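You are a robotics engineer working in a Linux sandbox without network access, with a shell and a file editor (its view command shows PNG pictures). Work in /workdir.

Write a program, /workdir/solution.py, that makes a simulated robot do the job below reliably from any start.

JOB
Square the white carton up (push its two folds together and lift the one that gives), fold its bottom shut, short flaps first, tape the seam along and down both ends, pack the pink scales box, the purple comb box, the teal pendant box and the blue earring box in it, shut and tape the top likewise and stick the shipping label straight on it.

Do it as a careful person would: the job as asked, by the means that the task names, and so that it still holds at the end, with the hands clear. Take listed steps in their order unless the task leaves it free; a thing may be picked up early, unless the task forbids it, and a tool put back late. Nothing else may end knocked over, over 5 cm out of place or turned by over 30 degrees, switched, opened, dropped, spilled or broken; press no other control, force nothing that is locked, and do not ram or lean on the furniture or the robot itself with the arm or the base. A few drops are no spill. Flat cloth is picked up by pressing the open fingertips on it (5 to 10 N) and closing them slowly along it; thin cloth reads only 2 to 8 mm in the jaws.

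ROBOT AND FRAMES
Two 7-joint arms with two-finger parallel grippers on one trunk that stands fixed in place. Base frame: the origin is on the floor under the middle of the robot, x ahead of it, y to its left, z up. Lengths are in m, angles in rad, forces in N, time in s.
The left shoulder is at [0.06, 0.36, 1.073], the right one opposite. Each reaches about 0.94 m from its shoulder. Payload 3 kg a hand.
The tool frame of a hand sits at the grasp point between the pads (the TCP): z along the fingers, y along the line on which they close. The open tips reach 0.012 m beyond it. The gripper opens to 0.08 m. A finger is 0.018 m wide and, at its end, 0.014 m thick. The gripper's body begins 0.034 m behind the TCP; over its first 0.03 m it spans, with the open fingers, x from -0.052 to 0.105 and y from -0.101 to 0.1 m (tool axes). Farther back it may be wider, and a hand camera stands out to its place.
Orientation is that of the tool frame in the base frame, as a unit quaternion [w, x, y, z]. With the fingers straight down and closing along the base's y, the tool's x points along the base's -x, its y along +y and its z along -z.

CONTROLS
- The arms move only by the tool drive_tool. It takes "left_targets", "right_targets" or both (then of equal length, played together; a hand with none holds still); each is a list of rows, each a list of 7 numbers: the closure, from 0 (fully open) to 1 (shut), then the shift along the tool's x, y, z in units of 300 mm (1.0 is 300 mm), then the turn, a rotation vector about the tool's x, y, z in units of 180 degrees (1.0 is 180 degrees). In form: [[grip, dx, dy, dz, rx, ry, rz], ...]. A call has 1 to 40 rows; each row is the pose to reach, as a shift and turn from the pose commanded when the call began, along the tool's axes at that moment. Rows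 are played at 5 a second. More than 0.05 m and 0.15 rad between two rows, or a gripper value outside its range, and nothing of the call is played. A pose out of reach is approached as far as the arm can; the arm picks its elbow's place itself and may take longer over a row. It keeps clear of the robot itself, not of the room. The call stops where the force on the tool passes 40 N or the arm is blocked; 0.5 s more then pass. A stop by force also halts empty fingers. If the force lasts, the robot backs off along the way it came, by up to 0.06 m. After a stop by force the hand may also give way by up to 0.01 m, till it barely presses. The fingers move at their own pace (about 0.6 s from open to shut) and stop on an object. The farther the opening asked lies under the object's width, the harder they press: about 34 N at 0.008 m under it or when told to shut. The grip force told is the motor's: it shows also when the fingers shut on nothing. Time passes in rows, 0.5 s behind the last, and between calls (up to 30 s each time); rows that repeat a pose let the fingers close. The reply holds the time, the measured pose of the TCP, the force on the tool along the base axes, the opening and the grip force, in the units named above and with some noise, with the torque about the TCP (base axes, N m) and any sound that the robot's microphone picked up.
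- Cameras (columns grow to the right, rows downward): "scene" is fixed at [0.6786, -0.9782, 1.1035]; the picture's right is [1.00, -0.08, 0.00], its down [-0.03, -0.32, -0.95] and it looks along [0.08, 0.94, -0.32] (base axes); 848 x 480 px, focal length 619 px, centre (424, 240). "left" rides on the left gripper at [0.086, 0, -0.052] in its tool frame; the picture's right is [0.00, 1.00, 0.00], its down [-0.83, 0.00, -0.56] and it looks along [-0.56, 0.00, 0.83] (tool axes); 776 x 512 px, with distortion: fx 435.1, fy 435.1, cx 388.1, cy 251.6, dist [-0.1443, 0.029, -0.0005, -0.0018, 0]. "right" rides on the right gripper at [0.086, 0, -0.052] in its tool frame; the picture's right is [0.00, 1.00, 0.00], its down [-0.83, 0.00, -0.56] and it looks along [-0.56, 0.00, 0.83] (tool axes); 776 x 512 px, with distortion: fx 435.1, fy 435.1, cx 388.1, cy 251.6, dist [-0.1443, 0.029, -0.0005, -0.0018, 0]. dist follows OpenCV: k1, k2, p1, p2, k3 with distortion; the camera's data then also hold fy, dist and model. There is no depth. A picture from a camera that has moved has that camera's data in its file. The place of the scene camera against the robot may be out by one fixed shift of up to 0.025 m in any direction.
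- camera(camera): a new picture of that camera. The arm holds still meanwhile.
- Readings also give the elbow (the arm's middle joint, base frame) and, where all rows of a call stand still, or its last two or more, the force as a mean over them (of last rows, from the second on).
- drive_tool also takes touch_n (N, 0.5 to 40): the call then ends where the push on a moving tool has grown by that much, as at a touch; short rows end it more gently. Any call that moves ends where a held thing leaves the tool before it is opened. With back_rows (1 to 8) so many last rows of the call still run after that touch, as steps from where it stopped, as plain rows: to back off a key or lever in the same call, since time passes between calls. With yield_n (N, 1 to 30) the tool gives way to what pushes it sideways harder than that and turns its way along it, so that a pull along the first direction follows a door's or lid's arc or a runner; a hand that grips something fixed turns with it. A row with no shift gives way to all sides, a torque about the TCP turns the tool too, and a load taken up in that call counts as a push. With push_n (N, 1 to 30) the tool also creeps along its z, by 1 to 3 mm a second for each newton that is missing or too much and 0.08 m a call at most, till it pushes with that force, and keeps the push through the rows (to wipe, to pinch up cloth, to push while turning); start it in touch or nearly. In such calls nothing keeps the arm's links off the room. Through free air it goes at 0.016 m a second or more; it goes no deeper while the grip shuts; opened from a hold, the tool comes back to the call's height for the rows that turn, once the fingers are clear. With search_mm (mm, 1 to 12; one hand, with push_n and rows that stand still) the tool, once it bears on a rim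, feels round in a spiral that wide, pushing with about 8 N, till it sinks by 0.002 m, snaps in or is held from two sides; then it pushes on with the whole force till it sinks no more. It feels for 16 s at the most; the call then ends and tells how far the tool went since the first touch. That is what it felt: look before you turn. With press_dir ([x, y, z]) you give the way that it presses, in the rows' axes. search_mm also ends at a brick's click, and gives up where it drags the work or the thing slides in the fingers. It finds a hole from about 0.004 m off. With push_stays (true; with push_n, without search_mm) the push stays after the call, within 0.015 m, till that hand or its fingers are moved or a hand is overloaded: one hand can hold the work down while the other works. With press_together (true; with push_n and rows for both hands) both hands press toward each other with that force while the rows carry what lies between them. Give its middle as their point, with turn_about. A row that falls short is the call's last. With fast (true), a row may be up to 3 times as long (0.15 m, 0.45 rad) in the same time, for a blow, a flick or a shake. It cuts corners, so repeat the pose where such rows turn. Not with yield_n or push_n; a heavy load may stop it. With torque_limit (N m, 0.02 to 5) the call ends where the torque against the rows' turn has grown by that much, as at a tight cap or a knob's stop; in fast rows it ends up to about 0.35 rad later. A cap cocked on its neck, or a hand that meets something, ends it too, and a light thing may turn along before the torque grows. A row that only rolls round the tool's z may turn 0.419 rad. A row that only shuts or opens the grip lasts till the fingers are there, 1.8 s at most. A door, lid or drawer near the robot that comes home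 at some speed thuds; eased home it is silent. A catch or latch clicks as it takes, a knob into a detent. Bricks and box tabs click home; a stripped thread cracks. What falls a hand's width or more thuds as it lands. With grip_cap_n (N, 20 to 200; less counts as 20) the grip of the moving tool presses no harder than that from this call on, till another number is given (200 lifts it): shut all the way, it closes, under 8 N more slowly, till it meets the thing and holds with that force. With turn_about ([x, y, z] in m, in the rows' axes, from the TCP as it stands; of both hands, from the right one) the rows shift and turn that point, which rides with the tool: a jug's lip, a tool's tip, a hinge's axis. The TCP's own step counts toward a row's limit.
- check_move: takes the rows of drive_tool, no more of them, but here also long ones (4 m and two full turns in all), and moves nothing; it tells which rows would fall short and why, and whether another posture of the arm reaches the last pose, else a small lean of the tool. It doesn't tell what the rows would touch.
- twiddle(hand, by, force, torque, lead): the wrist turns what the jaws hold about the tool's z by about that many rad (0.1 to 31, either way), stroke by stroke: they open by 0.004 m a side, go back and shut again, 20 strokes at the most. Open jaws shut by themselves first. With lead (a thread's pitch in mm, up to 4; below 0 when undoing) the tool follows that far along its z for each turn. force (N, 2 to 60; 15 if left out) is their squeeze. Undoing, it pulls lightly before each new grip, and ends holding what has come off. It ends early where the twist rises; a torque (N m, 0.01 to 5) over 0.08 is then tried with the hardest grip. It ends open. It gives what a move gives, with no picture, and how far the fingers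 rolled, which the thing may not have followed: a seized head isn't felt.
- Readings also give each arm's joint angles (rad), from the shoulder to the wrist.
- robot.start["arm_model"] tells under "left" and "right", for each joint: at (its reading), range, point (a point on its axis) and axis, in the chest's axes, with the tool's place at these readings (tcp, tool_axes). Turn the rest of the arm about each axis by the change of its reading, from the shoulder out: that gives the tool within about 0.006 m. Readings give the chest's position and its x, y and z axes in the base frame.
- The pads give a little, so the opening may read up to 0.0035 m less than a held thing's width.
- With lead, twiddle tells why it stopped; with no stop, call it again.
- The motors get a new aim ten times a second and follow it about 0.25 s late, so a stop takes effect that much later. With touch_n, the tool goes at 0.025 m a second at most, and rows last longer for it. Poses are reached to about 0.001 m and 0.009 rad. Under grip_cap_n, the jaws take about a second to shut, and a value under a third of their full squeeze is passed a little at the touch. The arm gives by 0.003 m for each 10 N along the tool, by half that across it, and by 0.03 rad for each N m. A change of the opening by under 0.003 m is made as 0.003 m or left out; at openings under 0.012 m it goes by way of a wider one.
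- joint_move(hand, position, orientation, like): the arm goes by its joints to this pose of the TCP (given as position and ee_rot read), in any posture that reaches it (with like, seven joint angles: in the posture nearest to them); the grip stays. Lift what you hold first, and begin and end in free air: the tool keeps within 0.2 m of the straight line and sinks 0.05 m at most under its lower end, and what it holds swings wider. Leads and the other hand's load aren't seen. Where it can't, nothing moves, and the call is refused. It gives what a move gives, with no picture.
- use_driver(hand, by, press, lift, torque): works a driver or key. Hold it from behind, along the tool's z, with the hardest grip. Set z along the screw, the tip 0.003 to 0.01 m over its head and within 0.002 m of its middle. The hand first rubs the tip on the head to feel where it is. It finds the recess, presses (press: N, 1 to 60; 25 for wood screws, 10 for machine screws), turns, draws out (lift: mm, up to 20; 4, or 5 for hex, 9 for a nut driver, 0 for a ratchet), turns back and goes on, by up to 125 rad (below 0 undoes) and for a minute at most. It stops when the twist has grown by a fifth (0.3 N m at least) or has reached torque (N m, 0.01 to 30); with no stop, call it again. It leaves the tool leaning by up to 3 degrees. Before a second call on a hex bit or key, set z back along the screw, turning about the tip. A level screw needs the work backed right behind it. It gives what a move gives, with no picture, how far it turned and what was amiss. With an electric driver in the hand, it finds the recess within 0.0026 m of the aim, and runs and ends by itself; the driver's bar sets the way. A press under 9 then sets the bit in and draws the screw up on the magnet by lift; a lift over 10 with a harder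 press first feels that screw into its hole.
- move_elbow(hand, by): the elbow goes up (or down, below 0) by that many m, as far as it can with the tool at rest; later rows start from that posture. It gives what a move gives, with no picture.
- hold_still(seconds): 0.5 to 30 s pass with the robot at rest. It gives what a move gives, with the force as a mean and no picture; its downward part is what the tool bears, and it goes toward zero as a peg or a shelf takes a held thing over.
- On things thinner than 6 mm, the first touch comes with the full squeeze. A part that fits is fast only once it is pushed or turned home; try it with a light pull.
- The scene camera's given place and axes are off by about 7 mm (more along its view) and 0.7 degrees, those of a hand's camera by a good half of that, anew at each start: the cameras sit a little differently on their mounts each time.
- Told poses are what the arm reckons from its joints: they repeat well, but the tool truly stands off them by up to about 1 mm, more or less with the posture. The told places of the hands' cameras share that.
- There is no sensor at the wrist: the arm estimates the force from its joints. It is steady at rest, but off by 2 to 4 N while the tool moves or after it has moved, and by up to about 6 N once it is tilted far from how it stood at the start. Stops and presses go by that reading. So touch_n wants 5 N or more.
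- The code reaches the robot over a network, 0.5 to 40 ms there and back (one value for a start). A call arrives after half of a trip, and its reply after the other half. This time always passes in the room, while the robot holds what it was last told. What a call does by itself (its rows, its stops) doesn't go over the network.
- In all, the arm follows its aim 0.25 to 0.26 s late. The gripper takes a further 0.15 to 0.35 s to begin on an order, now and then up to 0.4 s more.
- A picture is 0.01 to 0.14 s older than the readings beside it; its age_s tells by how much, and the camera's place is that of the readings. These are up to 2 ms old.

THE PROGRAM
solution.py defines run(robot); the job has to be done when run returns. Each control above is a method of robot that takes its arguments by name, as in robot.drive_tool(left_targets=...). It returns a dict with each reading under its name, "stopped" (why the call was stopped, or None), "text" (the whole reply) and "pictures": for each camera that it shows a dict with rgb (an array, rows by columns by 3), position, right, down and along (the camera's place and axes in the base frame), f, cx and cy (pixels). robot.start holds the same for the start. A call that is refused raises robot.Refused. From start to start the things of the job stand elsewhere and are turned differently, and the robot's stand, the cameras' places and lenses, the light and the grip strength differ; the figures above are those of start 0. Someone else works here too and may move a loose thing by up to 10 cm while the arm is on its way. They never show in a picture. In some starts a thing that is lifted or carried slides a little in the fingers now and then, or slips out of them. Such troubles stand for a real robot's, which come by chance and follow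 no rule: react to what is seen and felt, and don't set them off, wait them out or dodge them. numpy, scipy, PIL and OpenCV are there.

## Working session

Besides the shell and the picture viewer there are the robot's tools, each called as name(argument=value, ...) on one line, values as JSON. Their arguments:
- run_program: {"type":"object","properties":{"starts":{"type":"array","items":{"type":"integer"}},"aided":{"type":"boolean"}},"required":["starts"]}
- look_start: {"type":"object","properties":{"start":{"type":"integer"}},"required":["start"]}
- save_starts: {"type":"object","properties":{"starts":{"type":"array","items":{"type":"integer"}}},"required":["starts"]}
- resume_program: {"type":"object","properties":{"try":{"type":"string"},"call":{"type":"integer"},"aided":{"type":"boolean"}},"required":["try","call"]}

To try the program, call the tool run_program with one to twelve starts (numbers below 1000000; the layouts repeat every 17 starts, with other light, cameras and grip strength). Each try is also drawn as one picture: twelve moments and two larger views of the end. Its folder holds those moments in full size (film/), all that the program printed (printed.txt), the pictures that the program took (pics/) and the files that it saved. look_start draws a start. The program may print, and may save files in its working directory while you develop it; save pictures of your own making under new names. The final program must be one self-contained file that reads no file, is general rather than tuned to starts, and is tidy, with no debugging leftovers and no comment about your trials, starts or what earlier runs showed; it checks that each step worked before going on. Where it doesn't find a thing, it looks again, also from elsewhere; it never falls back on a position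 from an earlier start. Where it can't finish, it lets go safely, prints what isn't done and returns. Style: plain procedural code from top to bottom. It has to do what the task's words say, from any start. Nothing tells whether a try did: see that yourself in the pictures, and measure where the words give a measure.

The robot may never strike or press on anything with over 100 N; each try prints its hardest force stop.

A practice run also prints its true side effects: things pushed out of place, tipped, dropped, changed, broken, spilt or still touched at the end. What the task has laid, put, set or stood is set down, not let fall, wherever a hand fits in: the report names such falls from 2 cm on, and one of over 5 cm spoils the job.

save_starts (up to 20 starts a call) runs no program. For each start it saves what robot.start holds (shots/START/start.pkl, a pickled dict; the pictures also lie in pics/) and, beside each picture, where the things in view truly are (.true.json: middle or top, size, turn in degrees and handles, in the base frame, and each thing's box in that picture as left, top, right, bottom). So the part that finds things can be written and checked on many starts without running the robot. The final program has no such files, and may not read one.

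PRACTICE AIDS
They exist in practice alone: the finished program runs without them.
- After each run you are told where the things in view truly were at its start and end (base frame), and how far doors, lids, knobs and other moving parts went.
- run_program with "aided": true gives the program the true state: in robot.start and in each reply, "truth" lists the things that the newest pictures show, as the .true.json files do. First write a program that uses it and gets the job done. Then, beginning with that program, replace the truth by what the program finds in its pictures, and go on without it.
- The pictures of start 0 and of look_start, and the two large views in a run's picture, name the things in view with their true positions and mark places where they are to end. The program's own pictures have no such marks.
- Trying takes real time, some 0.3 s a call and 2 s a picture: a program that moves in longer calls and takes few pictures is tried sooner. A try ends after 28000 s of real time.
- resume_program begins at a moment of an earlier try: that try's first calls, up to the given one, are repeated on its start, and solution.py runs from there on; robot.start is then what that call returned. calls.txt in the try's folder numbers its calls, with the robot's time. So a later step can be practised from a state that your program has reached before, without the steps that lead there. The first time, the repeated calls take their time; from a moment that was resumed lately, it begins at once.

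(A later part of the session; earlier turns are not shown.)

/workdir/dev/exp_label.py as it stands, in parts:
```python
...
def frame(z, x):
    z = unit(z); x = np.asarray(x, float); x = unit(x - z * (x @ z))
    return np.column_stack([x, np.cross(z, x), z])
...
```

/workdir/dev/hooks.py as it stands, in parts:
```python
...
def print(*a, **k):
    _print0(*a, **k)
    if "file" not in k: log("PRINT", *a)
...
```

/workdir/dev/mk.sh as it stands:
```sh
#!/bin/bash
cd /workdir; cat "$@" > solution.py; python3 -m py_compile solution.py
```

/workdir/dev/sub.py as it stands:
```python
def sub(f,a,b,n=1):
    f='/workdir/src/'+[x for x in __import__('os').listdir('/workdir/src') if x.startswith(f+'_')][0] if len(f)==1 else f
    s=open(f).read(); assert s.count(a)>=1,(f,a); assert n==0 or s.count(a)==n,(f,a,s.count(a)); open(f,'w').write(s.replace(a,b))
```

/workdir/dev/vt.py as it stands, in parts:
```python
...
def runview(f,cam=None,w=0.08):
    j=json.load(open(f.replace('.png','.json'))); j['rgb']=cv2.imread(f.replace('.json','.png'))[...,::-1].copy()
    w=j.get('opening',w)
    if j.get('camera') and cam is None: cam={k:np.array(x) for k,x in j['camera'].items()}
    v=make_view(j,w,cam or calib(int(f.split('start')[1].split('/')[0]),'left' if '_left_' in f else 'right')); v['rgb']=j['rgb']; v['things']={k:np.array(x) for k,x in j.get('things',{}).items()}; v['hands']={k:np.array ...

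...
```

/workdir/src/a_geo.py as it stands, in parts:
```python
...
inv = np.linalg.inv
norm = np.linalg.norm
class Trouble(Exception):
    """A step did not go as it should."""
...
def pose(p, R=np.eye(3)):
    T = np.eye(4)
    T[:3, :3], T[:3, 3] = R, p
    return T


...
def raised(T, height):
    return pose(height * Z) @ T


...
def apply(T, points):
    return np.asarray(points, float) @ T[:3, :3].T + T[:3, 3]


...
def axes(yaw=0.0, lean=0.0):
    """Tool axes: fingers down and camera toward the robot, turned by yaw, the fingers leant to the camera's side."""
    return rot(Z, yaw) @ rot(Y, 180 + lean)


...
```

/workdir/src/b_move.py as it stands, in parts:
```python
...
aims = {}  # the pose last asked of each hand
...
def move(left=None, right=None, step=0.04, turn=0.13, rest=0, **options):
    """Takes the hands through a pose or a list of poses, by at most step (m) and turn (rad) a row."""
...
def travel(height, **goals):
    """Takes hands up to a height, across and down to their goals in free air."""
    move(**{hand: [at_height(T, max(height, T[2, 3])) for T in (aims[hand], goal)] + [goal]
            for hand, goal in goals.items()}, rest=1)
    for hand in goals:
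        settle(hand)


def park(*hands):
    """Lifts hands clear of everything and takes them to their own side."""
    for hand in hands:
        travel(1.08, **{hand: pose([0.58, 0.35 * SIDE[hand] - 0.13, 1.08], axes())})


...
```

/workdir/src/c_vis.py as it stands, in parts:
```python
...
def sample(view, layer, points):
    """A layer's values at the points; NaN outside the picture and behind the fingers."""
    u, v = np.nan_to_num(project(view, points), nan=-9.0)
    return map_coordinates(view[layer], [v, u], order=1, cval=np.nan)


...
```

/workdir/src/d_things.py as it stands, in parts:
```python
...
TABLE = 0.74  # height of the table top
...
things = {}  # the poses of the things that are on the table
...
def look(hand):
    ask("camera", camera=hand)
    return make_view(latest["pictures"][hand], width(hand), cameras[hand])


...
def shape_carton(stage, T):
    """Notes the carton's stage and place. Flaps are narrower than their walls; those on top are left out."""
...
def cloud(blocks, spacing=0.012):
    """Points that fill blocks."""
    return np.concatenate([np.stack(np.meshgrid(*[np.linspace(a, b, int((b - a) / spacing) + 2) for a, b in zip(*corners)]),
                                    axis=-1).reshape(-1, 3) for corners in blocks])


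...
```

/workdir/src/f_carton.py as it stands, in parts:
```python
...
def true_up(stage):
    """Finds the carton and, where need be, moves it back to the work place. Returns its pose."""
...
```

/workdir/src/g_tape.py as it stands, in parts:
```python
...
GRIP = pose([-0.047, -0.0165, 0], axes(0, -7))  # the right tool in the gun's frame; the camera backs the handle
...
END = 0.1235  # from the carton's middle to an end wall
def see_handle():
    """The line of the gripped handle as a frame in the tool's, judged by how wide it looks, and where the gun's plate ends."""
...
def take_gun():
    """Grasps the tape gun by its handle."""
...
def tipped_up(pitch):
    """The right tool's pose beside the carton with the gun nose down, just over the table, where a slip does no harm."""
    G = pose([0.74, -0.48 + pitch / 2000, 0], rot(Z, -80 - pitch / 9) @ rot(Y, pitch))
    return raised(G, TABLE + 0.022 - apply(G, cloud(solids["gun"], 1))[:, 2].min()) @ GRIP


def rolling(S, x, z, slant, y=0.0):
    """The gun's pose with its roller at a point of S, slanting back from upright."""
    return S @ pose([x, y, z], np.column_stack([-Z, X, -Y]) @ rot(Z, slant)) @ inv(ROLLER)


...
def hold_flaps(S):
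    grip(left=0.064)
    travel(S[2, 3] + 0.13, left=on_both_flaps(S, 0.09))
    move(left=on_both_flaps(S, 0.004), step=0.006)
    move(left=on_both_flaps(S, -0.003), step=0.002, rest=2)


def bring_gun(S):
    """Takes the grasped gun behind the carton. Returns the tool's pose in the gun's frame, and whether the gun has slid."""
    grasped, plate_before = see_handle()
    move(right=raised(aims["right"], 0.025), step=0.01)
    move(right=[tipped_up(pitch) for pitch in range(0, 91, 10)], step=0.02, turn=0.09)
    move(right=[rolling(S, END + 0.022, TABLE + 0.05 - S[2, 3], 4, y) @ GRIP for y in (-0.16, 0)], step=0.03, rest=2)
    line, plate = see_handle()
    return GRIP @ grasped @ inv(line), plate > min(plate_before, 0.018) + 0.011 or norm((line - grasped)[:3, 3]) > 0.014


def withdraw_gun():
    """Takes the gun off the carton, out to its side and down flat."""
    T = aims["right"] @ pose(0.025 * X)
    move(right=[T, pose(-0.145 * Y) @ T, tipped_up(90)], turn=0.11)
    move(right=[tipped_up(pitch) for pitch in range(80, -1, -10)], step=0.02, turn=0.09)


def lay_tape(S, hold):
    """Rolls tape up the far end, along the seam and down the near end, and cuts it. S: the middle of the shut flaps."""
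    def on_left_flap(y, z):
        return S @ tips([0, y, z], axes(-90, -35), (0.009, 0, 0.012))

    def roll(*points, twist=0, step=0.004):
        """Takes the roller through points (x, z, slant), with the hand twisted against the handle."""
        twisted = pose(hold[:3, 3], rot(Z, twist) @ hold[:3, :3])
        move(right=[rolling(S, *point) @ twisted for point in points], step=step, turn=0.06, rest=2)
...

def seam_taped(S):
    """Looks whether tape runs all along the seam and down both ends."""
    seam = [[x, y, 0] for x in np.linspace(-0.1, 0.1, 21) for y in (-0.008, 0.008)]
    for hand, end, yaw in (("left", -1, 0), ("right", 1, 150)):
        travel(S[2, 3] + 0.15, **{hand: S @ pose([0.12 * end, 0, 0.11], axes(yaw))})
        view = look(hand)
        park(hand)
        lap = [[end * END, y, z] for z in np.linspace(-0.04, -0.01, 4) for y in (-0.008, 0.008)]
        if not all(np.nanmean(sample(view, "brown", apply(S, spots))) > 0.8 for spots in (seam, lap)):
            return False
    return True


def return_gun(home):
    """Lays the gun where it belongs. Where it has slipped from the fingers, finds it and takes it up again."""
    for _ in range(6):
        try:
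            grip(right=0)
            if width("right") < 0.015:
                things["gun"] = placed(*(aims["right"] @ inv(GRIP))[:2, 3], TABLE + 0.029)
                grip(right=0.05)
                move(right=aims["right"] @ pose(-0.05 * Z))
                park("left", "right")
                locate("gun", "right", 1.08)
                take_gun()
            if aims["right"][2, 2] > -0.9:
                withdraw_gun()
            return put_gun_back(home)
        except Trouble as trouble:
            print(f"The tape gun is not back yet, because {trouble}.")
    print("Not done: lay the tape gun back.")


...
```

```bash
cd /workdir && cat > dev/e1.py <<'E'
from sub import sub
import re
s=open('src/g_tape.py').read()
def swap(start, end, new):
    global s
    i=s.index(start); j=s.index(end,i); s=s[:i]+new+s[j:]
swap('def bring_gun(S):','def lay_tape','''def bring_gun(S):
    """Tips the grasped gun up and takes it behind the carton. Returns the tool's pose in the gun's frame."""
    grasped, plate_before = see_handle()
    move(right=raised(aims["right"], 0.025), step=0.01)
    for way in ([tipped_up(pitch) for pitch in range(0, 91, 10)],
                [rolling(S, END + 0.022, TABLE + 0.05 - S[2, 3], 4, y) @ GRIP for y in (-0.16, 0)]):
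        move(right=way, step=0.02, turn=0.09, rest=2)
        line, plate = see_handle()
        if plate > min(plate_before, 0.018) + 0.011 or norm((line - grasped)[:3, 3]) > 0.014:
            raise Trouble("the gun has slid in the fingers")
    return GRIP @ grasped @ inv(line)


def withdraw_gun():
    """Takes the gun off the carton, out to its side and down flat."""
    if aims["right"][1, 3] > -0.35:
        T = aims["right"] @ pose(0.025 * X)
        move(right=T, step=0.01)
        move(right=[pose(-0.145 * Y) @ T, tipped_up(90)], step=0.03, turn=0.1)
    move(right=[tipped_up(pitch) for pitch in range(80, -1, -10)], step=0.02, turn=0.09)


''')
swap('def seam_taped(S):','def return_gun','''def seam_taped(S):
    """Looks from both ends whether tape runs all along the seam and down the ends."""
    views = []
    for hand, end, yaw in (("left", -1, 0), ("right", 1, 150)):
        travel(S[2, 3] + 0.15, **{hand: S @ pose([0.12 * end, 0, 0.11], axes(yaw))})
        views.append(look(hand))
        park(hand)
    seam = apply(S, cloud([([-0.11, -0.006, 0], [0.11, 0.006, 0])]))
    laps = [apply(S, cloud([([end * END, -0.006, -0.04], [end * END, 0.006, -0.01])])) for end in (-1, 1)]
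    tape = [np.fmax(*(sample(view, "brown", seam) for view in views)), *map(sample, views, ["brown"] * 2, laps)]
    return all(np.mean(part > 0.3) > 0.85 for part in tape)


''')
swap('    print("Not done: lay the tape gun back.")','# -----','''    raise Trouble("the tape gun could not be laid back")


def tape_seam(stage):
    shape_carton(stage, things["carton"])
    S, home = raised(true_up(stage), 0.0535), None
    for _ in range(4):
        hold_flaps(S)
        for _ in range(8):
            take_gun()
            home, hold = things["gun"] if home is None else home, None
            try:
                hold = bring_gun(S)
                lay_tape(S, hold)
            except Trouble as trouble:
                print(f"Laying the gun down, because {trouble}.")
            return_gun(home)
            if hold is not None:
                break
        park("left")
        S = raised(true_up(stage), 0.0535)
        if seam_taped(S):
            return
    raise Trouble("the seam could not be taped")


''')
open('src/g_tape.py','w').write(s)
E
PYTHONPATH=dev python3 dev/e1.py && cat > dev/q.py <<'E'
from vt import *
fs=sorted(glob.glob('runs/082_*/v*_seam_taped.png'))
for f,g in zip(fs,fs[1:]):
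    if '_left_' not in f or '_right_' not in g: continue
    views=[runview(f),runview(g)]; S=raised(views[0]['things']['carton'],0.0535); out=[]
    for S in (S,S@pose([0,-0.055,0])):
        seam = apply(S, cloud([([-0.11, -0.006, 0], [0.11, 0.006, 0])]))
        laps = [apply(S, cloud([([end * END, -0.006, -0.04], [end * END, 0.006, -0.01])])) for end in (-1, 1)]
        tape = [np.fmax(*(sample(view, "brown", seam) for view in views)), *map(sample, views, ["brown"] * 2, laps)]
        out+=[np.mean(part > 0.3).round(2) for part in tape]+[round(float(np.nanmax(np.concatenate(tape))),2)]
    print(f[14:22],*out,end=' | ')
E
cd dev && python3 q.py 2>/dev/null; cd ..; grep -n "park(\"left\", \"right\")" src/g_tape.py
```

```text
1/v021_l 1.0 1.0 1.0 1.0 0.0 0.0 0.0 0.0 | 1/v062_l 1.0 1.0 1.0 1.0 0.0 0.0 0.0 0.0 | 10/v025_ 1.0 1.0 1.0 1.0 0.0 0.0 0.0 0.0 | 10/v075_ 1.0 1.0 1.0 1.0 0.0 0.0 0.0 0.0 | 12/v023_ 1.0 1.0 1.0 1.0 0.0 0.0 0.0 0.0 | 12/v070_ 1.0 1.0 1.0 1.0 0.0 0.0 0.0 0.0 | 13/v027_ 1.0 1.0 1.0 1.0 0.0 0.0 0.0 0.0 | 13/v071_ 1.0 1.0 1.0 1.0 0.0 0.0 0.0 0.0 | 13/v080_ 1.0 1.0 1.0 1.0 0.0 0.0 0.0 0.0 | 13/v089_ 1.0 1.0 0.83 1.0 0.0 0.0 0.0 0.0 | 3/v033_l 1.0 1.0 1.0 1.0 0.0 0.0 0.0 0.0 | 3/v063_l 1.0 1.0 1.0 1.0 0.0 0.0 0.0 0.0 | 4/v023_l 1.0 1.0 1.0 1.0 0.0 0.0 0.0 0.0 | 4/v060_l 1.0 1.0 1.0 1.0 0.0 0.0 0.0 0.0 | 7/v021_l 1.0 1.0 1.0 1.0 0.0 0.0 0.0 0.0 | 7/v064_l 1.0 1.0 1.0 1.0 0.0 0.0 0.0 0.0 | 8/v025_l 1.0 1.0 1.0 1.0 0.0 0.0 0.0 0.0 | 8/v037_l 1.0 1.0 1.0 1.0 0.0 0.0 0.0 0.0 | 8/v046_l 1.0 1.0 1.0 1.0 0.0 0.0 0.0 0.0 | 8/v055_l 1.0 1.0 1.0 1.0 0.0 0.0 0.0 0.0 | 8/v064_l 1.0 1.0 1.0 1.0 0.0 0.0 0.0 0.0 | 8/v079_l 1.0 1.0 1.0 1.0 0.0 0.0 0.0 0.0 | 187:                park("left", "right")
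```

```bash
cd /workdir && cat src/mk.sh && wc -l src/*.py && cat src/g_tape.py
```

```text
#!/bin/bash
# mk.sh: final build. mk.sh dev [LAST] [extra.py]: with hooks
cd /workdir; cat src/[a-h]_*.py > solution.py
if [ "$1" = dev ]; then cat dev/hooks.py >> solution.py; echo "LAST, SCENE = ${2:-99}, True" >> solution.py; [ -n "$3" ] && cat $3 >> solution.py; fi
python3 -c "import solution" && wc -l solution.py
   89 src/a_geo.py
  123 src/b_move.py
  158 src/c_vis.py
  152 src/d_things.py
  180 src/e_boxes.py
  236 src/f_carton.py
  285 src/g_tape.py
   40 src/h_run.py
 1263 total


# ---------------------------------------------------------------- taping

GRIP = pose([-0.047, -0.0165, 0], axes(0, -7))  # the right tool in the gun's frame; the camera backs the handle
ROLLER = pose([0.1425, -0.0515, 0])
END = 0.1235  # from the carton's middle to an end wall


def see_handle():
    """The line of the gripped handle as a frame in the tool's, judged by how wide it looks, and where the gun's plate ends."""
    view = look("right")
    patches = cv2.connectedComponents(np.uint8(view["teal"] > 0.5))[1]
    widths = (patches == patches[250, 388]).sum(1)
    plate = (view["yellow"][330:, 430:560] < cameras["right"]["yellow"] - 0.7).sum(1) > 5
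    tail, front, edge = (CAMERA[:3, :3] @ [0, (v - view["cy"]) / view["fy"], 1] for v in (160, 330, 330 + np.argmax([*plate, True])))
    tail, front = tail * view["f"] * 0.02 / np.median(widths[150:170]), front * view["f"] * 0.02 / np.median(widths[320:340])
    along = unit(front - tail)
    up = np.cross(along, Y)
    line = pose(CAMERA[:3, 3] + front - (CAMERA[:3, 3] + front) @ along * along, np.column_stack([along, Y, up]))
    return line, (CAMERA[:3, 3] + edge * (front @ up - 0.04) / (edge @ up)) @ along


def take_gun():
    """Grasps the tape gun by its handle."""
    grip(right=0.05, grip_cap_n=200)
    locate("gun", "right")
    for _ in range(5):
        if hover("gun", "right", raised(things["gun"] @ pose(0.035 * X) @ GRIP, 0.12), 0.9):
            before = things["gun"]
            if not hover("gun", "right", raised(before @ GRIP, 0.055), 0.82):
                continue
            things["gun"] = before
            if not move(right=before @ GRIP, step=0.005, rest=2, touch_n=8):
                grip(right=0)
                if abs(width("right") - 0.022) < 0.004:
                    return
                grip(right=0.05)
            locate("gun", "right")
    raise Trouble("the tape gun could not be grasped")


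def put_gun_back(home):
    G = home @ GRIP
    move(right=[at_height(aims["right"], TABLE + 0.055), raised(G, 0.026)], step=0.02, turn=0.08, rest=2)
    move(right=raised(G, -0.004), step=0.002, touch_n=5)
    grip(right=0.05)
    things["gun"] = home
    move(right=raised(G, 0.2))


def tipped_up(pitch):
    """The right tool's pose beside the carton with the gun nose down, just over the table, where a slip does no harm."""
    G = pose([0.74, -0.48 + pitch / 2000, 0], rot(Z, -80 - pitch / 9) @ rot(Y, pitch))
    return raised(G, TABLE + 0.022 - apply(G, cloud(solids["gun"], 1))[:, 2].min()) @ GRIP


def rolling(S, x, z, slant, y=0.0):
    """The gun's pose with its roller at a point of S, slanting back from upright."""
    return S @ pose([x, y, z], np.column_stack([-Z, X, -Y]) @ rot(Z, slant)) @ inv(ROLLER)


def on_both_flaps(S, z):
    return S @ tips([-0.07, 0, z], axes(0, -25), (0.009, 0, 0.012))


def hold_flaps(S):
    grip(left=0.064)
    travel(S[2, 3] + 0.13, left=on_both_flaps(S, 0.09))
    move(left=on_both_flaps(S, 0.004), step=0.006)
    move(left=on_both_flaps(S, -0.003), step=0.002, rest=2)


def bring_gun(S):
    """Tips the grasped gun up and takes it behind the carton. Returns the tool's pose in the gun's frame."""
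    grasped, plate_before = see_handle()
    move(right=raised(aims["right"], 0.025), step=0.01)
    for way in ([tipped_up(pitch) for pitch in range(0, 91, 10)],
                [rolling(S, END + 0.022, TABLE + 0.05 - S[2, 3], 4, y) @ GRIP for y in (-0.16, 0)]):
        move(right=way, step=0.02, turn=0.09, rest=2)
        line, plate = see_handle()
        if plate > min(plate_before, 0.018) + 0.011 or norm((line - grasped)[:3, 3]) > 0.014:
            raise Trouble("the gun has slid in the fingers")
    return GRIP @ grasped @ inv(line)


def withdraw_gun():
    """Takes the gun off the carton, out to its side and down flat."""
    if aims["right"][1, 3] > -0.35:
        T = aims["right"] @ pose(0.025 * X)
        move(right=T, step=0.01)
        move(right=[pose(-0.145 * Y) @ T, tipped_up(90)], step=0.03, turn=0.1)
    move(right=[tipped_up(pitch) for pitch in range(80, -1, -10)], step=0.02, turn=0.09)


def lay_tape(S, hold):
    """Rolls tape up the far end, along the seam and down the near end, and cuts it. S: the middle of the shut flaps."""
    def on_left_flap(y, z):
        return S @ tips([0, y, z], axes(-90, -35), (0.009, 0, 0.012))

    def roll(*points, twist=0, step=0.004):
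        """Takes the roller through points (x, z, slant), with the hand twisted against the handle."""
        twisted = pose(hold[:3, 3], rot(Z, twist) @ hold[:3, :3])
        move(right=[rolling(S, *point) @ twisted for point in points], step=step, turn=0.06, rest=2)
        if abs(force("right")[0]) > 14:
            raise Trouble("the gun catches on the carton")

    def press_top(x, z, slant, free):
        """Lowers the roller till it presses. free is the upward force in free air. Returns its height then."""
        for z in np.arange(z, -0.004, -0.002):
            roll((x, z, slant))
            if force("right")[2] - free > 4.5:
                return z
        raise Trouble("the gun's roller does not meet the flaps")

    def roll_on_end(end, slant, heights):
        """Rolls along the far (1) or near (-1) end. The handle gives in the jaws, and holds better the more it is twisted."""
        def push():
            return end * (free - latest["right_wrist_torque"][1]) / (heading(slant) @ [0.19, 0.035])

        free, twist = latest["right_wrist_torque"][1], 0
        for x in end * (END + np.arange(0.014, 0, -0.002)):
            roll((x, heights[0], slant))
            if push() > 1.5:
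                break
        sounds.clear()
        for z in heights:
            for twist in np.arange(twist + 0.5, 32, 1.5):
                roll((x, z, slant), twist=-end * twist)
                if twist > 15 or push() > 4.3:
                    break
        if "rip" not in sounds:
            raise Trouble("the tape does not take on the carton's end")
        return x, -end * twist

    roll((END + 0.022, -0.05, -6), step=0.02)
    settle("right")
    held = width("right")
    x, _ = roll_on_end(1, -6, np.linspace(-0.05, -0.002, 5))
    roll((x + 0.004, 0, -6), (x + 0.004, 0.03, 4), (x - 0.024, 0.03, 15))
    free = force("right")[2]
    z = press_top(x - 0.024, 0.028, 15, free)
    hold, z = pose((0.008 - z) * X) @ hold, 0.008  # the height of the touch tells how far the gun has crept in the jaws
    roll((0.07, z, 15))
    if width("right") > held + 0.001:
        raise Trouble("the gun's roller hangs on the carton's edge")

    move(left=[on_both_flaps(S, 0.02), pose([0, 0.16, 0.03]) @ on_both_flaps(S, 0.02)], step=0.02)
    grip(left=0.08)
    move(left=[on_left_flap(0.12, 0.06), on_left_flap(0.062, 0.01)])
    move(left=on_left_flap(0.062, -0.008), step=0.002, rest=2)
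    for x, slant in ((0, 35), (-0.06, 42)):
        z = press_top(x, z, slant, free)
    roll((0.003 - END, z, 48))

    roll(*[(x - END, z, 56) for x, z in ((-0.003, 0.008), (-0.01, 0.006), (-0.016, 0), (-0.018, -0.016))])
    x, twist = roll_on_end(-1, 56, np.linspace(-0.016, -0.06, 5))
    sounds.clear()
    for slant in (45, 40, 36, 32, 28):
        roll((x, -0.06, slant), twist=twist, step=0.008)
        if "snap" in sounds:
            break


def seam_taped(S):
    """Looks from both ends whether tape runs all along the seam and down the ends."""
    views = []
    for hand, end, yaw in (("left", -1, 0), ("right", 1, 150)):
        travel(S[2, 3] + 0.15, **{hand: S @ pose([0.12 * end, 0, 0.11], axes(yaw))})
        views.append(look(hand))
        park(hand)
    seam = apply(S, cloud([([-0.11, -0.006, 0], [0.11, 0.006, 0])]))
    laps = [apply(S, cloud([([end * END, -0.006, -0.04], [end * END, 0.006, -0.01])])) for end in (-1, 1)]
    tape = [np.fmax(*(sample(view, "brown", seam) for view in views)), *map(sample, views, ["brown"] * 2, laps)]
    return all(np.mean(part > 0.3) > 0.85 for part in tape)


def return_gun(home):
    """Lays the gun where it belongs. Where it has slipped from the fingers, finds it and takes it up again."""
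    for _ in range(6):
        try:
            grip(right=0)
            if width("right") < 0.015:
                things["gun"] = placed(*(aims["right"] @ inv(GRIP))[:2, 3], TABLE + 0.029)
                grip(right=0.05)
                move(right=aims["right"] @ pose(-0.05 * Z))
                park("left", "right")
                locate("gun", "right", 1.08)
                take_gun()
            if aims["right"][2, 2] > -0.9:
                withdraw_gun()
            return put_gun_back(home)
        except Trouble as trouble:
            print(f"The tape gun is not back yet, because {trouble}.")
    raise Trouble("the tape gun could not be laid back")


def tape_seam(stage):
    shape_carton(stage, things["carton"])
    S, home = raised(true_up(stage), 0.0535), None
    for _ in range(4):
        hold_flaps(S)
        for _ in range(8):
            take_gun()
            home, hold = things["gun"] if home is None else home, None
            try:
                hold = bring_gun(S)
                lay_tape(S, hold)
            except Trouble as trouble:
                print(f"Laying the gun down, because {trouble}.")
            return_gun(home)
            if hold is not None:
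                break
        park("left")
        S = raised(true_up(stage), 0.0535)
        if seam_taped(S):
            return
    raise Trouble("the seam could not be taped")


# ---------------------------------------------------------------- the label

def pinching(L, ahead, z, pitch):
    """The left tool's pose with the jaws one above the other, pointing along L's x and pitch degrees down."""
    return L @ tips([ahead, 0, z], rot(Y, pitch - 90) @ axes(-90))


def peel_label():
    """Pinches the end of the label that overhangs the feeder and lifts the label off."""
    for _ in range(5):
        grip(left=0.04, grip_cap_n=200)
        locate("label", "left")
        if not hover("label", "left", things["label"] @ pose([-0.05, 0, 0.09], axes(0, -25)), 0.93):
            continue
        E = things["label"] @ pose(-0.057 * X)
        travel(0.93, left=pinching(E, -0.04, 0.12, 45))
        move(left=pinching(E, -0.015, 0.03, 45), rest=1)
        move(left=pinching(E, 0.016, 0, 45), step=0.004, rest=2, touch_n=8)
        grip(left=0.02)
        move(left=pinching(E, 0.021, 0.017, 45), step=0.004, rest=2)
        grip(left=0)
        move(left=[pinching(E, ahead, z, 45) for ahead, z in ((0.025, 0.035), (0.033, 0.06), (0.033, 0.14))], step=0.008, rest=2)
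        if np.nanmean(sample(look("left"), "paper", apply(E, cloud([([0.04, -0.03, 0], [0.07, 0.03, 0])])))) < 0.4:
            return
    raise Trouble("the label does not come off the feeder")


def label_stuck(L):
    """Looks from above for the label's print at L."""
    travel(1.0, left=L @ pose([-0.03, 0, 0.12], axes()))
    light = sample(look("left"), "light", apply(L, cloud([([-0.055, -0.03, 0], [0.055, 0.03, 0])], 0.001)))
    return np.mean(light < np.nanmedian(light) - 0.3) > 0.03


def stick_label():
    shape_carton("shut", things["carton"])
    L = locate_carton() @ pose([0, 0.0445, 0.0535])

    def thumb(x, y, z):
        return L @ tips([x, y, z], axes(-90, 55), (-0.009, 0, 0.012))

    peel_label()
    move(left=pinching(L, 0.012, 0.11, 55), step=0.02, rest=3)
    settle("left")
    move(left=[pinching(L, ahead, z, 55) for ahead, z in ((0.012, 0.087), (0.005, 0.075), (-0.006, 0.06), (-0.018, 0.045),
                                                         (-0.027, 0.03), (-0.031, 0.02))], step=0.005, rest=2)
    grip(right=0.05)
    move(right=thumb(0.07, -0.15, 0.1))
    move(right=thumb(0.07, -0.005, 0.02), step=0.02, rest=2)
    move(right=thumb(0.07, -0.005, -0.005), step=0.003, rest=2)
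    grip(left=0.012)
    move(left=[pinching(L, ahead, z, 55) for ahead, z in ((-0.04, 0.018), (-0.06, 0.018), (-0.07, 0.02), (-0.09, 0.06))], step=0.003)
    move(left=pose([0, 0.25, 0.08]) @ aims["left"])
    move(right=thumb(0.07, -0.005, 0.02), step=0.01)
    grip(right=0.024)
    for x in (0.019, -0.019):
        move(right=thumb(x, -0.005, 0.02), step=0.01)
        move(right=thumb(x, -0.005, -0.005), step=0.003, rest=3)
        move(right=thumb(x, -0.005, 0.02), step=0.01)
    move(right=thumb(0, -0.25, 0.12))
    park("right")
    stuck = label_stuck(L)
    park("left")
    if not stuck:
        raise Trouble("the label is not on the carton")
```

```bash
cd /workdir && cat src/h_run.py && cat src/a_geo.py src/b_move.py
```

```text
# ---------------------------------------------------------------- the job

STEPS = [("find the things", survey),
         ("square the carton up", square_up),
         ("fold the bottom shut", lambda: fold_flaps("standing")),
         ("tape the bottom", lambda: tape_seam("bottom up")),
         ("turn the carton over", turn_over),
         ("pack the boxes", pack_boxes),
         ("fold the top shut", lambda: fold_flaps("open")),
         ("tape the top", lambda: tape_seam("shut")),
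         ("stick the label on", stick_label)]


def let_go():
    """Sets down what a hand still holds, and lifts both hands clear."""
    for hand in HANDS:
        try:
            if jaws[hand] == 0 and width(hand) > 0.01:
                move(**{hand: at_height(aims[hand], TABLE + 0.02)}, step=0.005, touch_n=6)
                grip(**{hand: width(hand) + 0.015})
            move(**{hand: aims[hand] @ pose(-0.04 * Z)}, step=0.01)
            park(hand)
        except Trouble as trouble:
            print(f"The {hand} hand is not clear, because {trouble}.")


def run(robot):
    latest.update(robot.start, robot=robot)
    for hand in HANDS:
        aims[hand], jaws[hand] = tool(hand), 0.08
    for number, (_, step) in enumerate(STEPS):
        try:
            step()
        except Trouble as trouble:
            let_go()
            print(f"Stopped because {trouble}. Not done: {', '.join(name for name, _ in STEPS[number:])}.")
            return
    print("The carton is packed, taped and labelled.")
"""Squares a flat carton up, shuts and tapes its bottom, packs four boxes, shuts and tapes its top and labels it.

Lengths are in m and forces in N; angles are in degrees unless said otherwise. Poses are 4 x 4 matrices.
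"""
import cv2
import numpy as np
from scipy.ndimage import map_coordinates
from scipy.optimize import minimize
from scipy.spatial.transform import Rotation

X, Y, Z = np.eye(3)
inv = np.linalg.inv
norm = np.linalg.norm


class Trouble(Exception):
    """A step did not go as it should."""


class Slipped(Trouble):
    """What a hand held has left its fingers."""


# ---------------------------------------------------------------- geometry

def unit(v):
    return np.asarray(v, float) / norm(v)


def rot(axis, degrees):
    return Rotation.from_rotvec(unit(axis) * np.radians(degrees)).as_matrix()


def pose(p, R=np.eye(3)):
    T = np.eye(4)
    T[:3, :3], T[:3, 3] = R, p
    return T


def placed(x, y, z, yaw=0.0):
    return pose([x, y, z], rot(Z, yaw))


def raised(T, height):
    return pose(height * Z) @ T


def at_height(T, height):
    return raised(T, height - T[2, 3])


def yaw_of(T):
    return np.degrees(np.arctan2(T[1, 0], T[0, 0]))


def apply(T, points):
    return np.asarray(points, float) @ T[:3, :3].T + T[:3, 3]


def between(A, B, share):
    turn = Rotation.from_matrix(A[:3, :3].T @ B[:3, :3]).as_rotvec()
    return pose(A[:3, 3] + share * (B[:3, 3] - A[:3, 3]), A[:3, :3] @ Rotation.from_rotvec(share * turn).as_matrix())


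def close(A, B, distance, angle):
    turn = Rotation.from_matrix(A[:3, :3].T @ B[:3, :3]).magnitude()
    return norm(A[:3, 3] - B[:3, 3]) < distance and np.degrees(turn) < angle


def axes(yaw=0.0, lean=0.0):
    """Tool axes: fingers down and camera toward the robot, turned by yaw, the fingers leant to the camera's side."""
    return rot(Z, yaw) @ rot(Y, 180 + lean)


def tips(point, R, spot=(0, 0, 0.012)):
    """The tool pose with axes R that puts a spot of the fingers (in tool axes) on a point."""
    return pose(np.asarray(point) - R @ spot, R)


def to_numbers(T):
    """A tool pose as place, tilt from straight down and yaw (rad). Straight lines in these never wind the wrist up."""
    tilt = np.cross(-Z, T[:3, 2])
    tilt *= np.arccos(np.clip(-T[2, 2], -1, 1)) / max(norm(tilt), 1e-9)
    yaw = np.radians(yaw_of(Rotation.from_rotvec(-tilt).as_matrix() @ T[:3, :3] @ axes()))
    return np.r_[T[:3, 3], tilt[:2], (yaw + 3.6) % (2 * np.pi) - 3.6]


def to_pose(numbers):
    return pose(numbers[:3], Rotation.from_rotvec([*numbers[3:5], 0]).as_matrix() @ axes(np.degrees(numbers[5])))


# ---------------------------------------------------------------- moving

HANDS = ("left", "right")
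SIDE = {"left": 1, "right": -1}
ELBOW_IN = [0.95, 0.75, -1.05, 1.9, 1.4, 1.6, 1.2]  # the left arm's joint angles (rad) with the elbow turned inward
latest = {}  # the robot, and the newest of its readings
aims = {}  # the pose last asked of each hand
jaws = {}  # the opening last asked of each hand
sounds = []  # what the microphone has picked up


def ask(control, **arguments):
    try:
        latest.update(getattr(latest["robot"], control)(**arguments))
    except latest["robot"].Refused as refusal:
        raise Trouble(f"the robot refused a move: {refusal}") from None
    for line in latest["text"].splitlines():
        if line.startswith("heard"):
            sounds.extend(line.replace(",", " ").split()[1:])


def tool(hand):
    w, x, y, z = latest[hand + "_ee_rot"]
    return pose(latest[hand + "_position"], Rotation.from_quat([x, y, z, w]).as_matrix())


def force(hand):
    return np.array(latest[hand + "_contact_force"])


def width(hand):
    return latest[hand + "_grip_width"]


def row(hand, T):
    change = inv(aims[hand]) @ T
    turn = Rotation.from_matrix(change[:3, :3]).as_rotvec()
    return np.r_[1 - jaws[hand] / 0.08, change[:3, 3] / 0.3, turn / np.pi].tolist()


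def drive(paths, **options):
    """Plays one list of poses for each hand. Returns True if it ended at a touch that was asked for."""
    for first in range(0, max(map(len, paths.values())), 40):
        part = {hand: path[first:first + 40] for hand, path in paths.items()}
        ask("drive_tool", **{hand + "_targets": [row(hand, T) for T in path] for hand, path in part.items()}, **options)
        stop, short = latest["stopped"], "out of reach" in latest["text"]
        for hand, path in part.items():
            aims[hand] = tool(hand) if stop or short else path[-1]
        if stop and "as much as was asked" in latest["text"]:
            return True
        if stop and "left the tool" in stop:
            raise Slipped("a held thing slipped out of the fingers")
        if stop or (short and not all(close(aims[hand], path[-1], 0.015, 4) for hand, path in part.items())):
            raise Trouble(f"the arm stopped: {stop or 'a pose is out of reach'}")
    return False


def move(left=None, right=None, step=0.04, turn=0.13, rest=0, **options):
    """Takes the hands through a pose or a list of poses, by at most step (m) and turn (rad) a row."""
    goals = {hand: [to_numbers(T) for T in [aims[hand], *np.reshape(goal, (-1, 4, 4))]]
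             for hand, goal in zip(HANDS, (left, right)) if goal is not None}
    paths = {hand: [] for hand in goals}
    for k in range(1, max(map(len, goals.values()))):
        legs = {hand: (way[min(k, len(way)) - 1], way[min(k, len(way) - 1)]) for hand, way in goals.items()}
        rows = max(max(norm((b - a)[:3]) / step, (norm((b - a)[3:5]) + abs(b - a)[5]) / turn) for a, b in legs.values())
        for hand, (a, b) in legs.items():
            paths[hand] += [to_pose(q) for q in np.linspace(a, b, int(rows + 1.999) + (rows < 0.001))[1:]]
    return drive({hand: path + path[-1:] * rest for hand, path in paths.items()}, **options)


def move_both(pairs, **options):
    return move([pair[0] for pair in pairs], [pair[1] for pair in pairs], **options)


def grip(left=None, right=None, **options):
    openings = {hand: opening for hand, opening in zip(HANDS, (left, right)) if opening is not None}
    jaws.update(openings)
    drive({hand: [aims[hand]] for hand in openings}, **options)


def settle(hand):
    """In free air, takes out what the arm's aim has drifted by at stops."""
    goal = aims[hand]
    if not close(goal, tool(hand), 0.0012, 0.6):
        aims[hand] = tool(hand)
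        move(**{hand: goal}, rest=1)


def tuck_elbow(goal):
    """Takes the left hand high above a goal in a posture that keeps the elbow inward, off the room's wall."""
    if latest["left_elbow"][1] < 0.3 and close(aims["left"], goal, 0.25, 45):
        return
    move(left=at_height(aims["left"], max(1.08, aims["left"][2, 3])))
    T = at_height(goal, 1.08)
    x, y, z, w = Rotation.from_matrix(T[:3, :3]).as_quat()
    for _ in range(4):
        try:
            ask("joint_move", hand="left", position=T[:3, 3].tolist(), orientation=[w, x, y, z], like=ELBOW_IN)
            aims["left"] = tool("left")
            return
        except Trouble:  # there is no way from here, so part of it is gone by the tool
            move(left=between(aims["left"], T, 0.3))


def travel(height, **goals):
    """Takes hands up to a height, across and down to their goals in free air."""
    move(**{hand: [at_height(T, max(height, T[2, 3])) for T in (aims[hand], goal)] + [goal]
            for hand, goal in goals.items()}, rest=1)
    for hand in goals:
        settle(hand)


def park(*hands):
    """Lifts hands clear of everything and takes them to their own side."""
    for hand in hands:
        travel(1.08, **{hand: pose([0.58, 0.35 * SIDE[hand] - 0.13, 1.08], axes())})


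def reachable(hand, T):
    shoulder = latest["chest position"] + np.array([0.06, 0.36 * SIDE[hand], 0])
    return norm(apply(T, [0, 0, -0.21]) - shoulder) < 0.795
```

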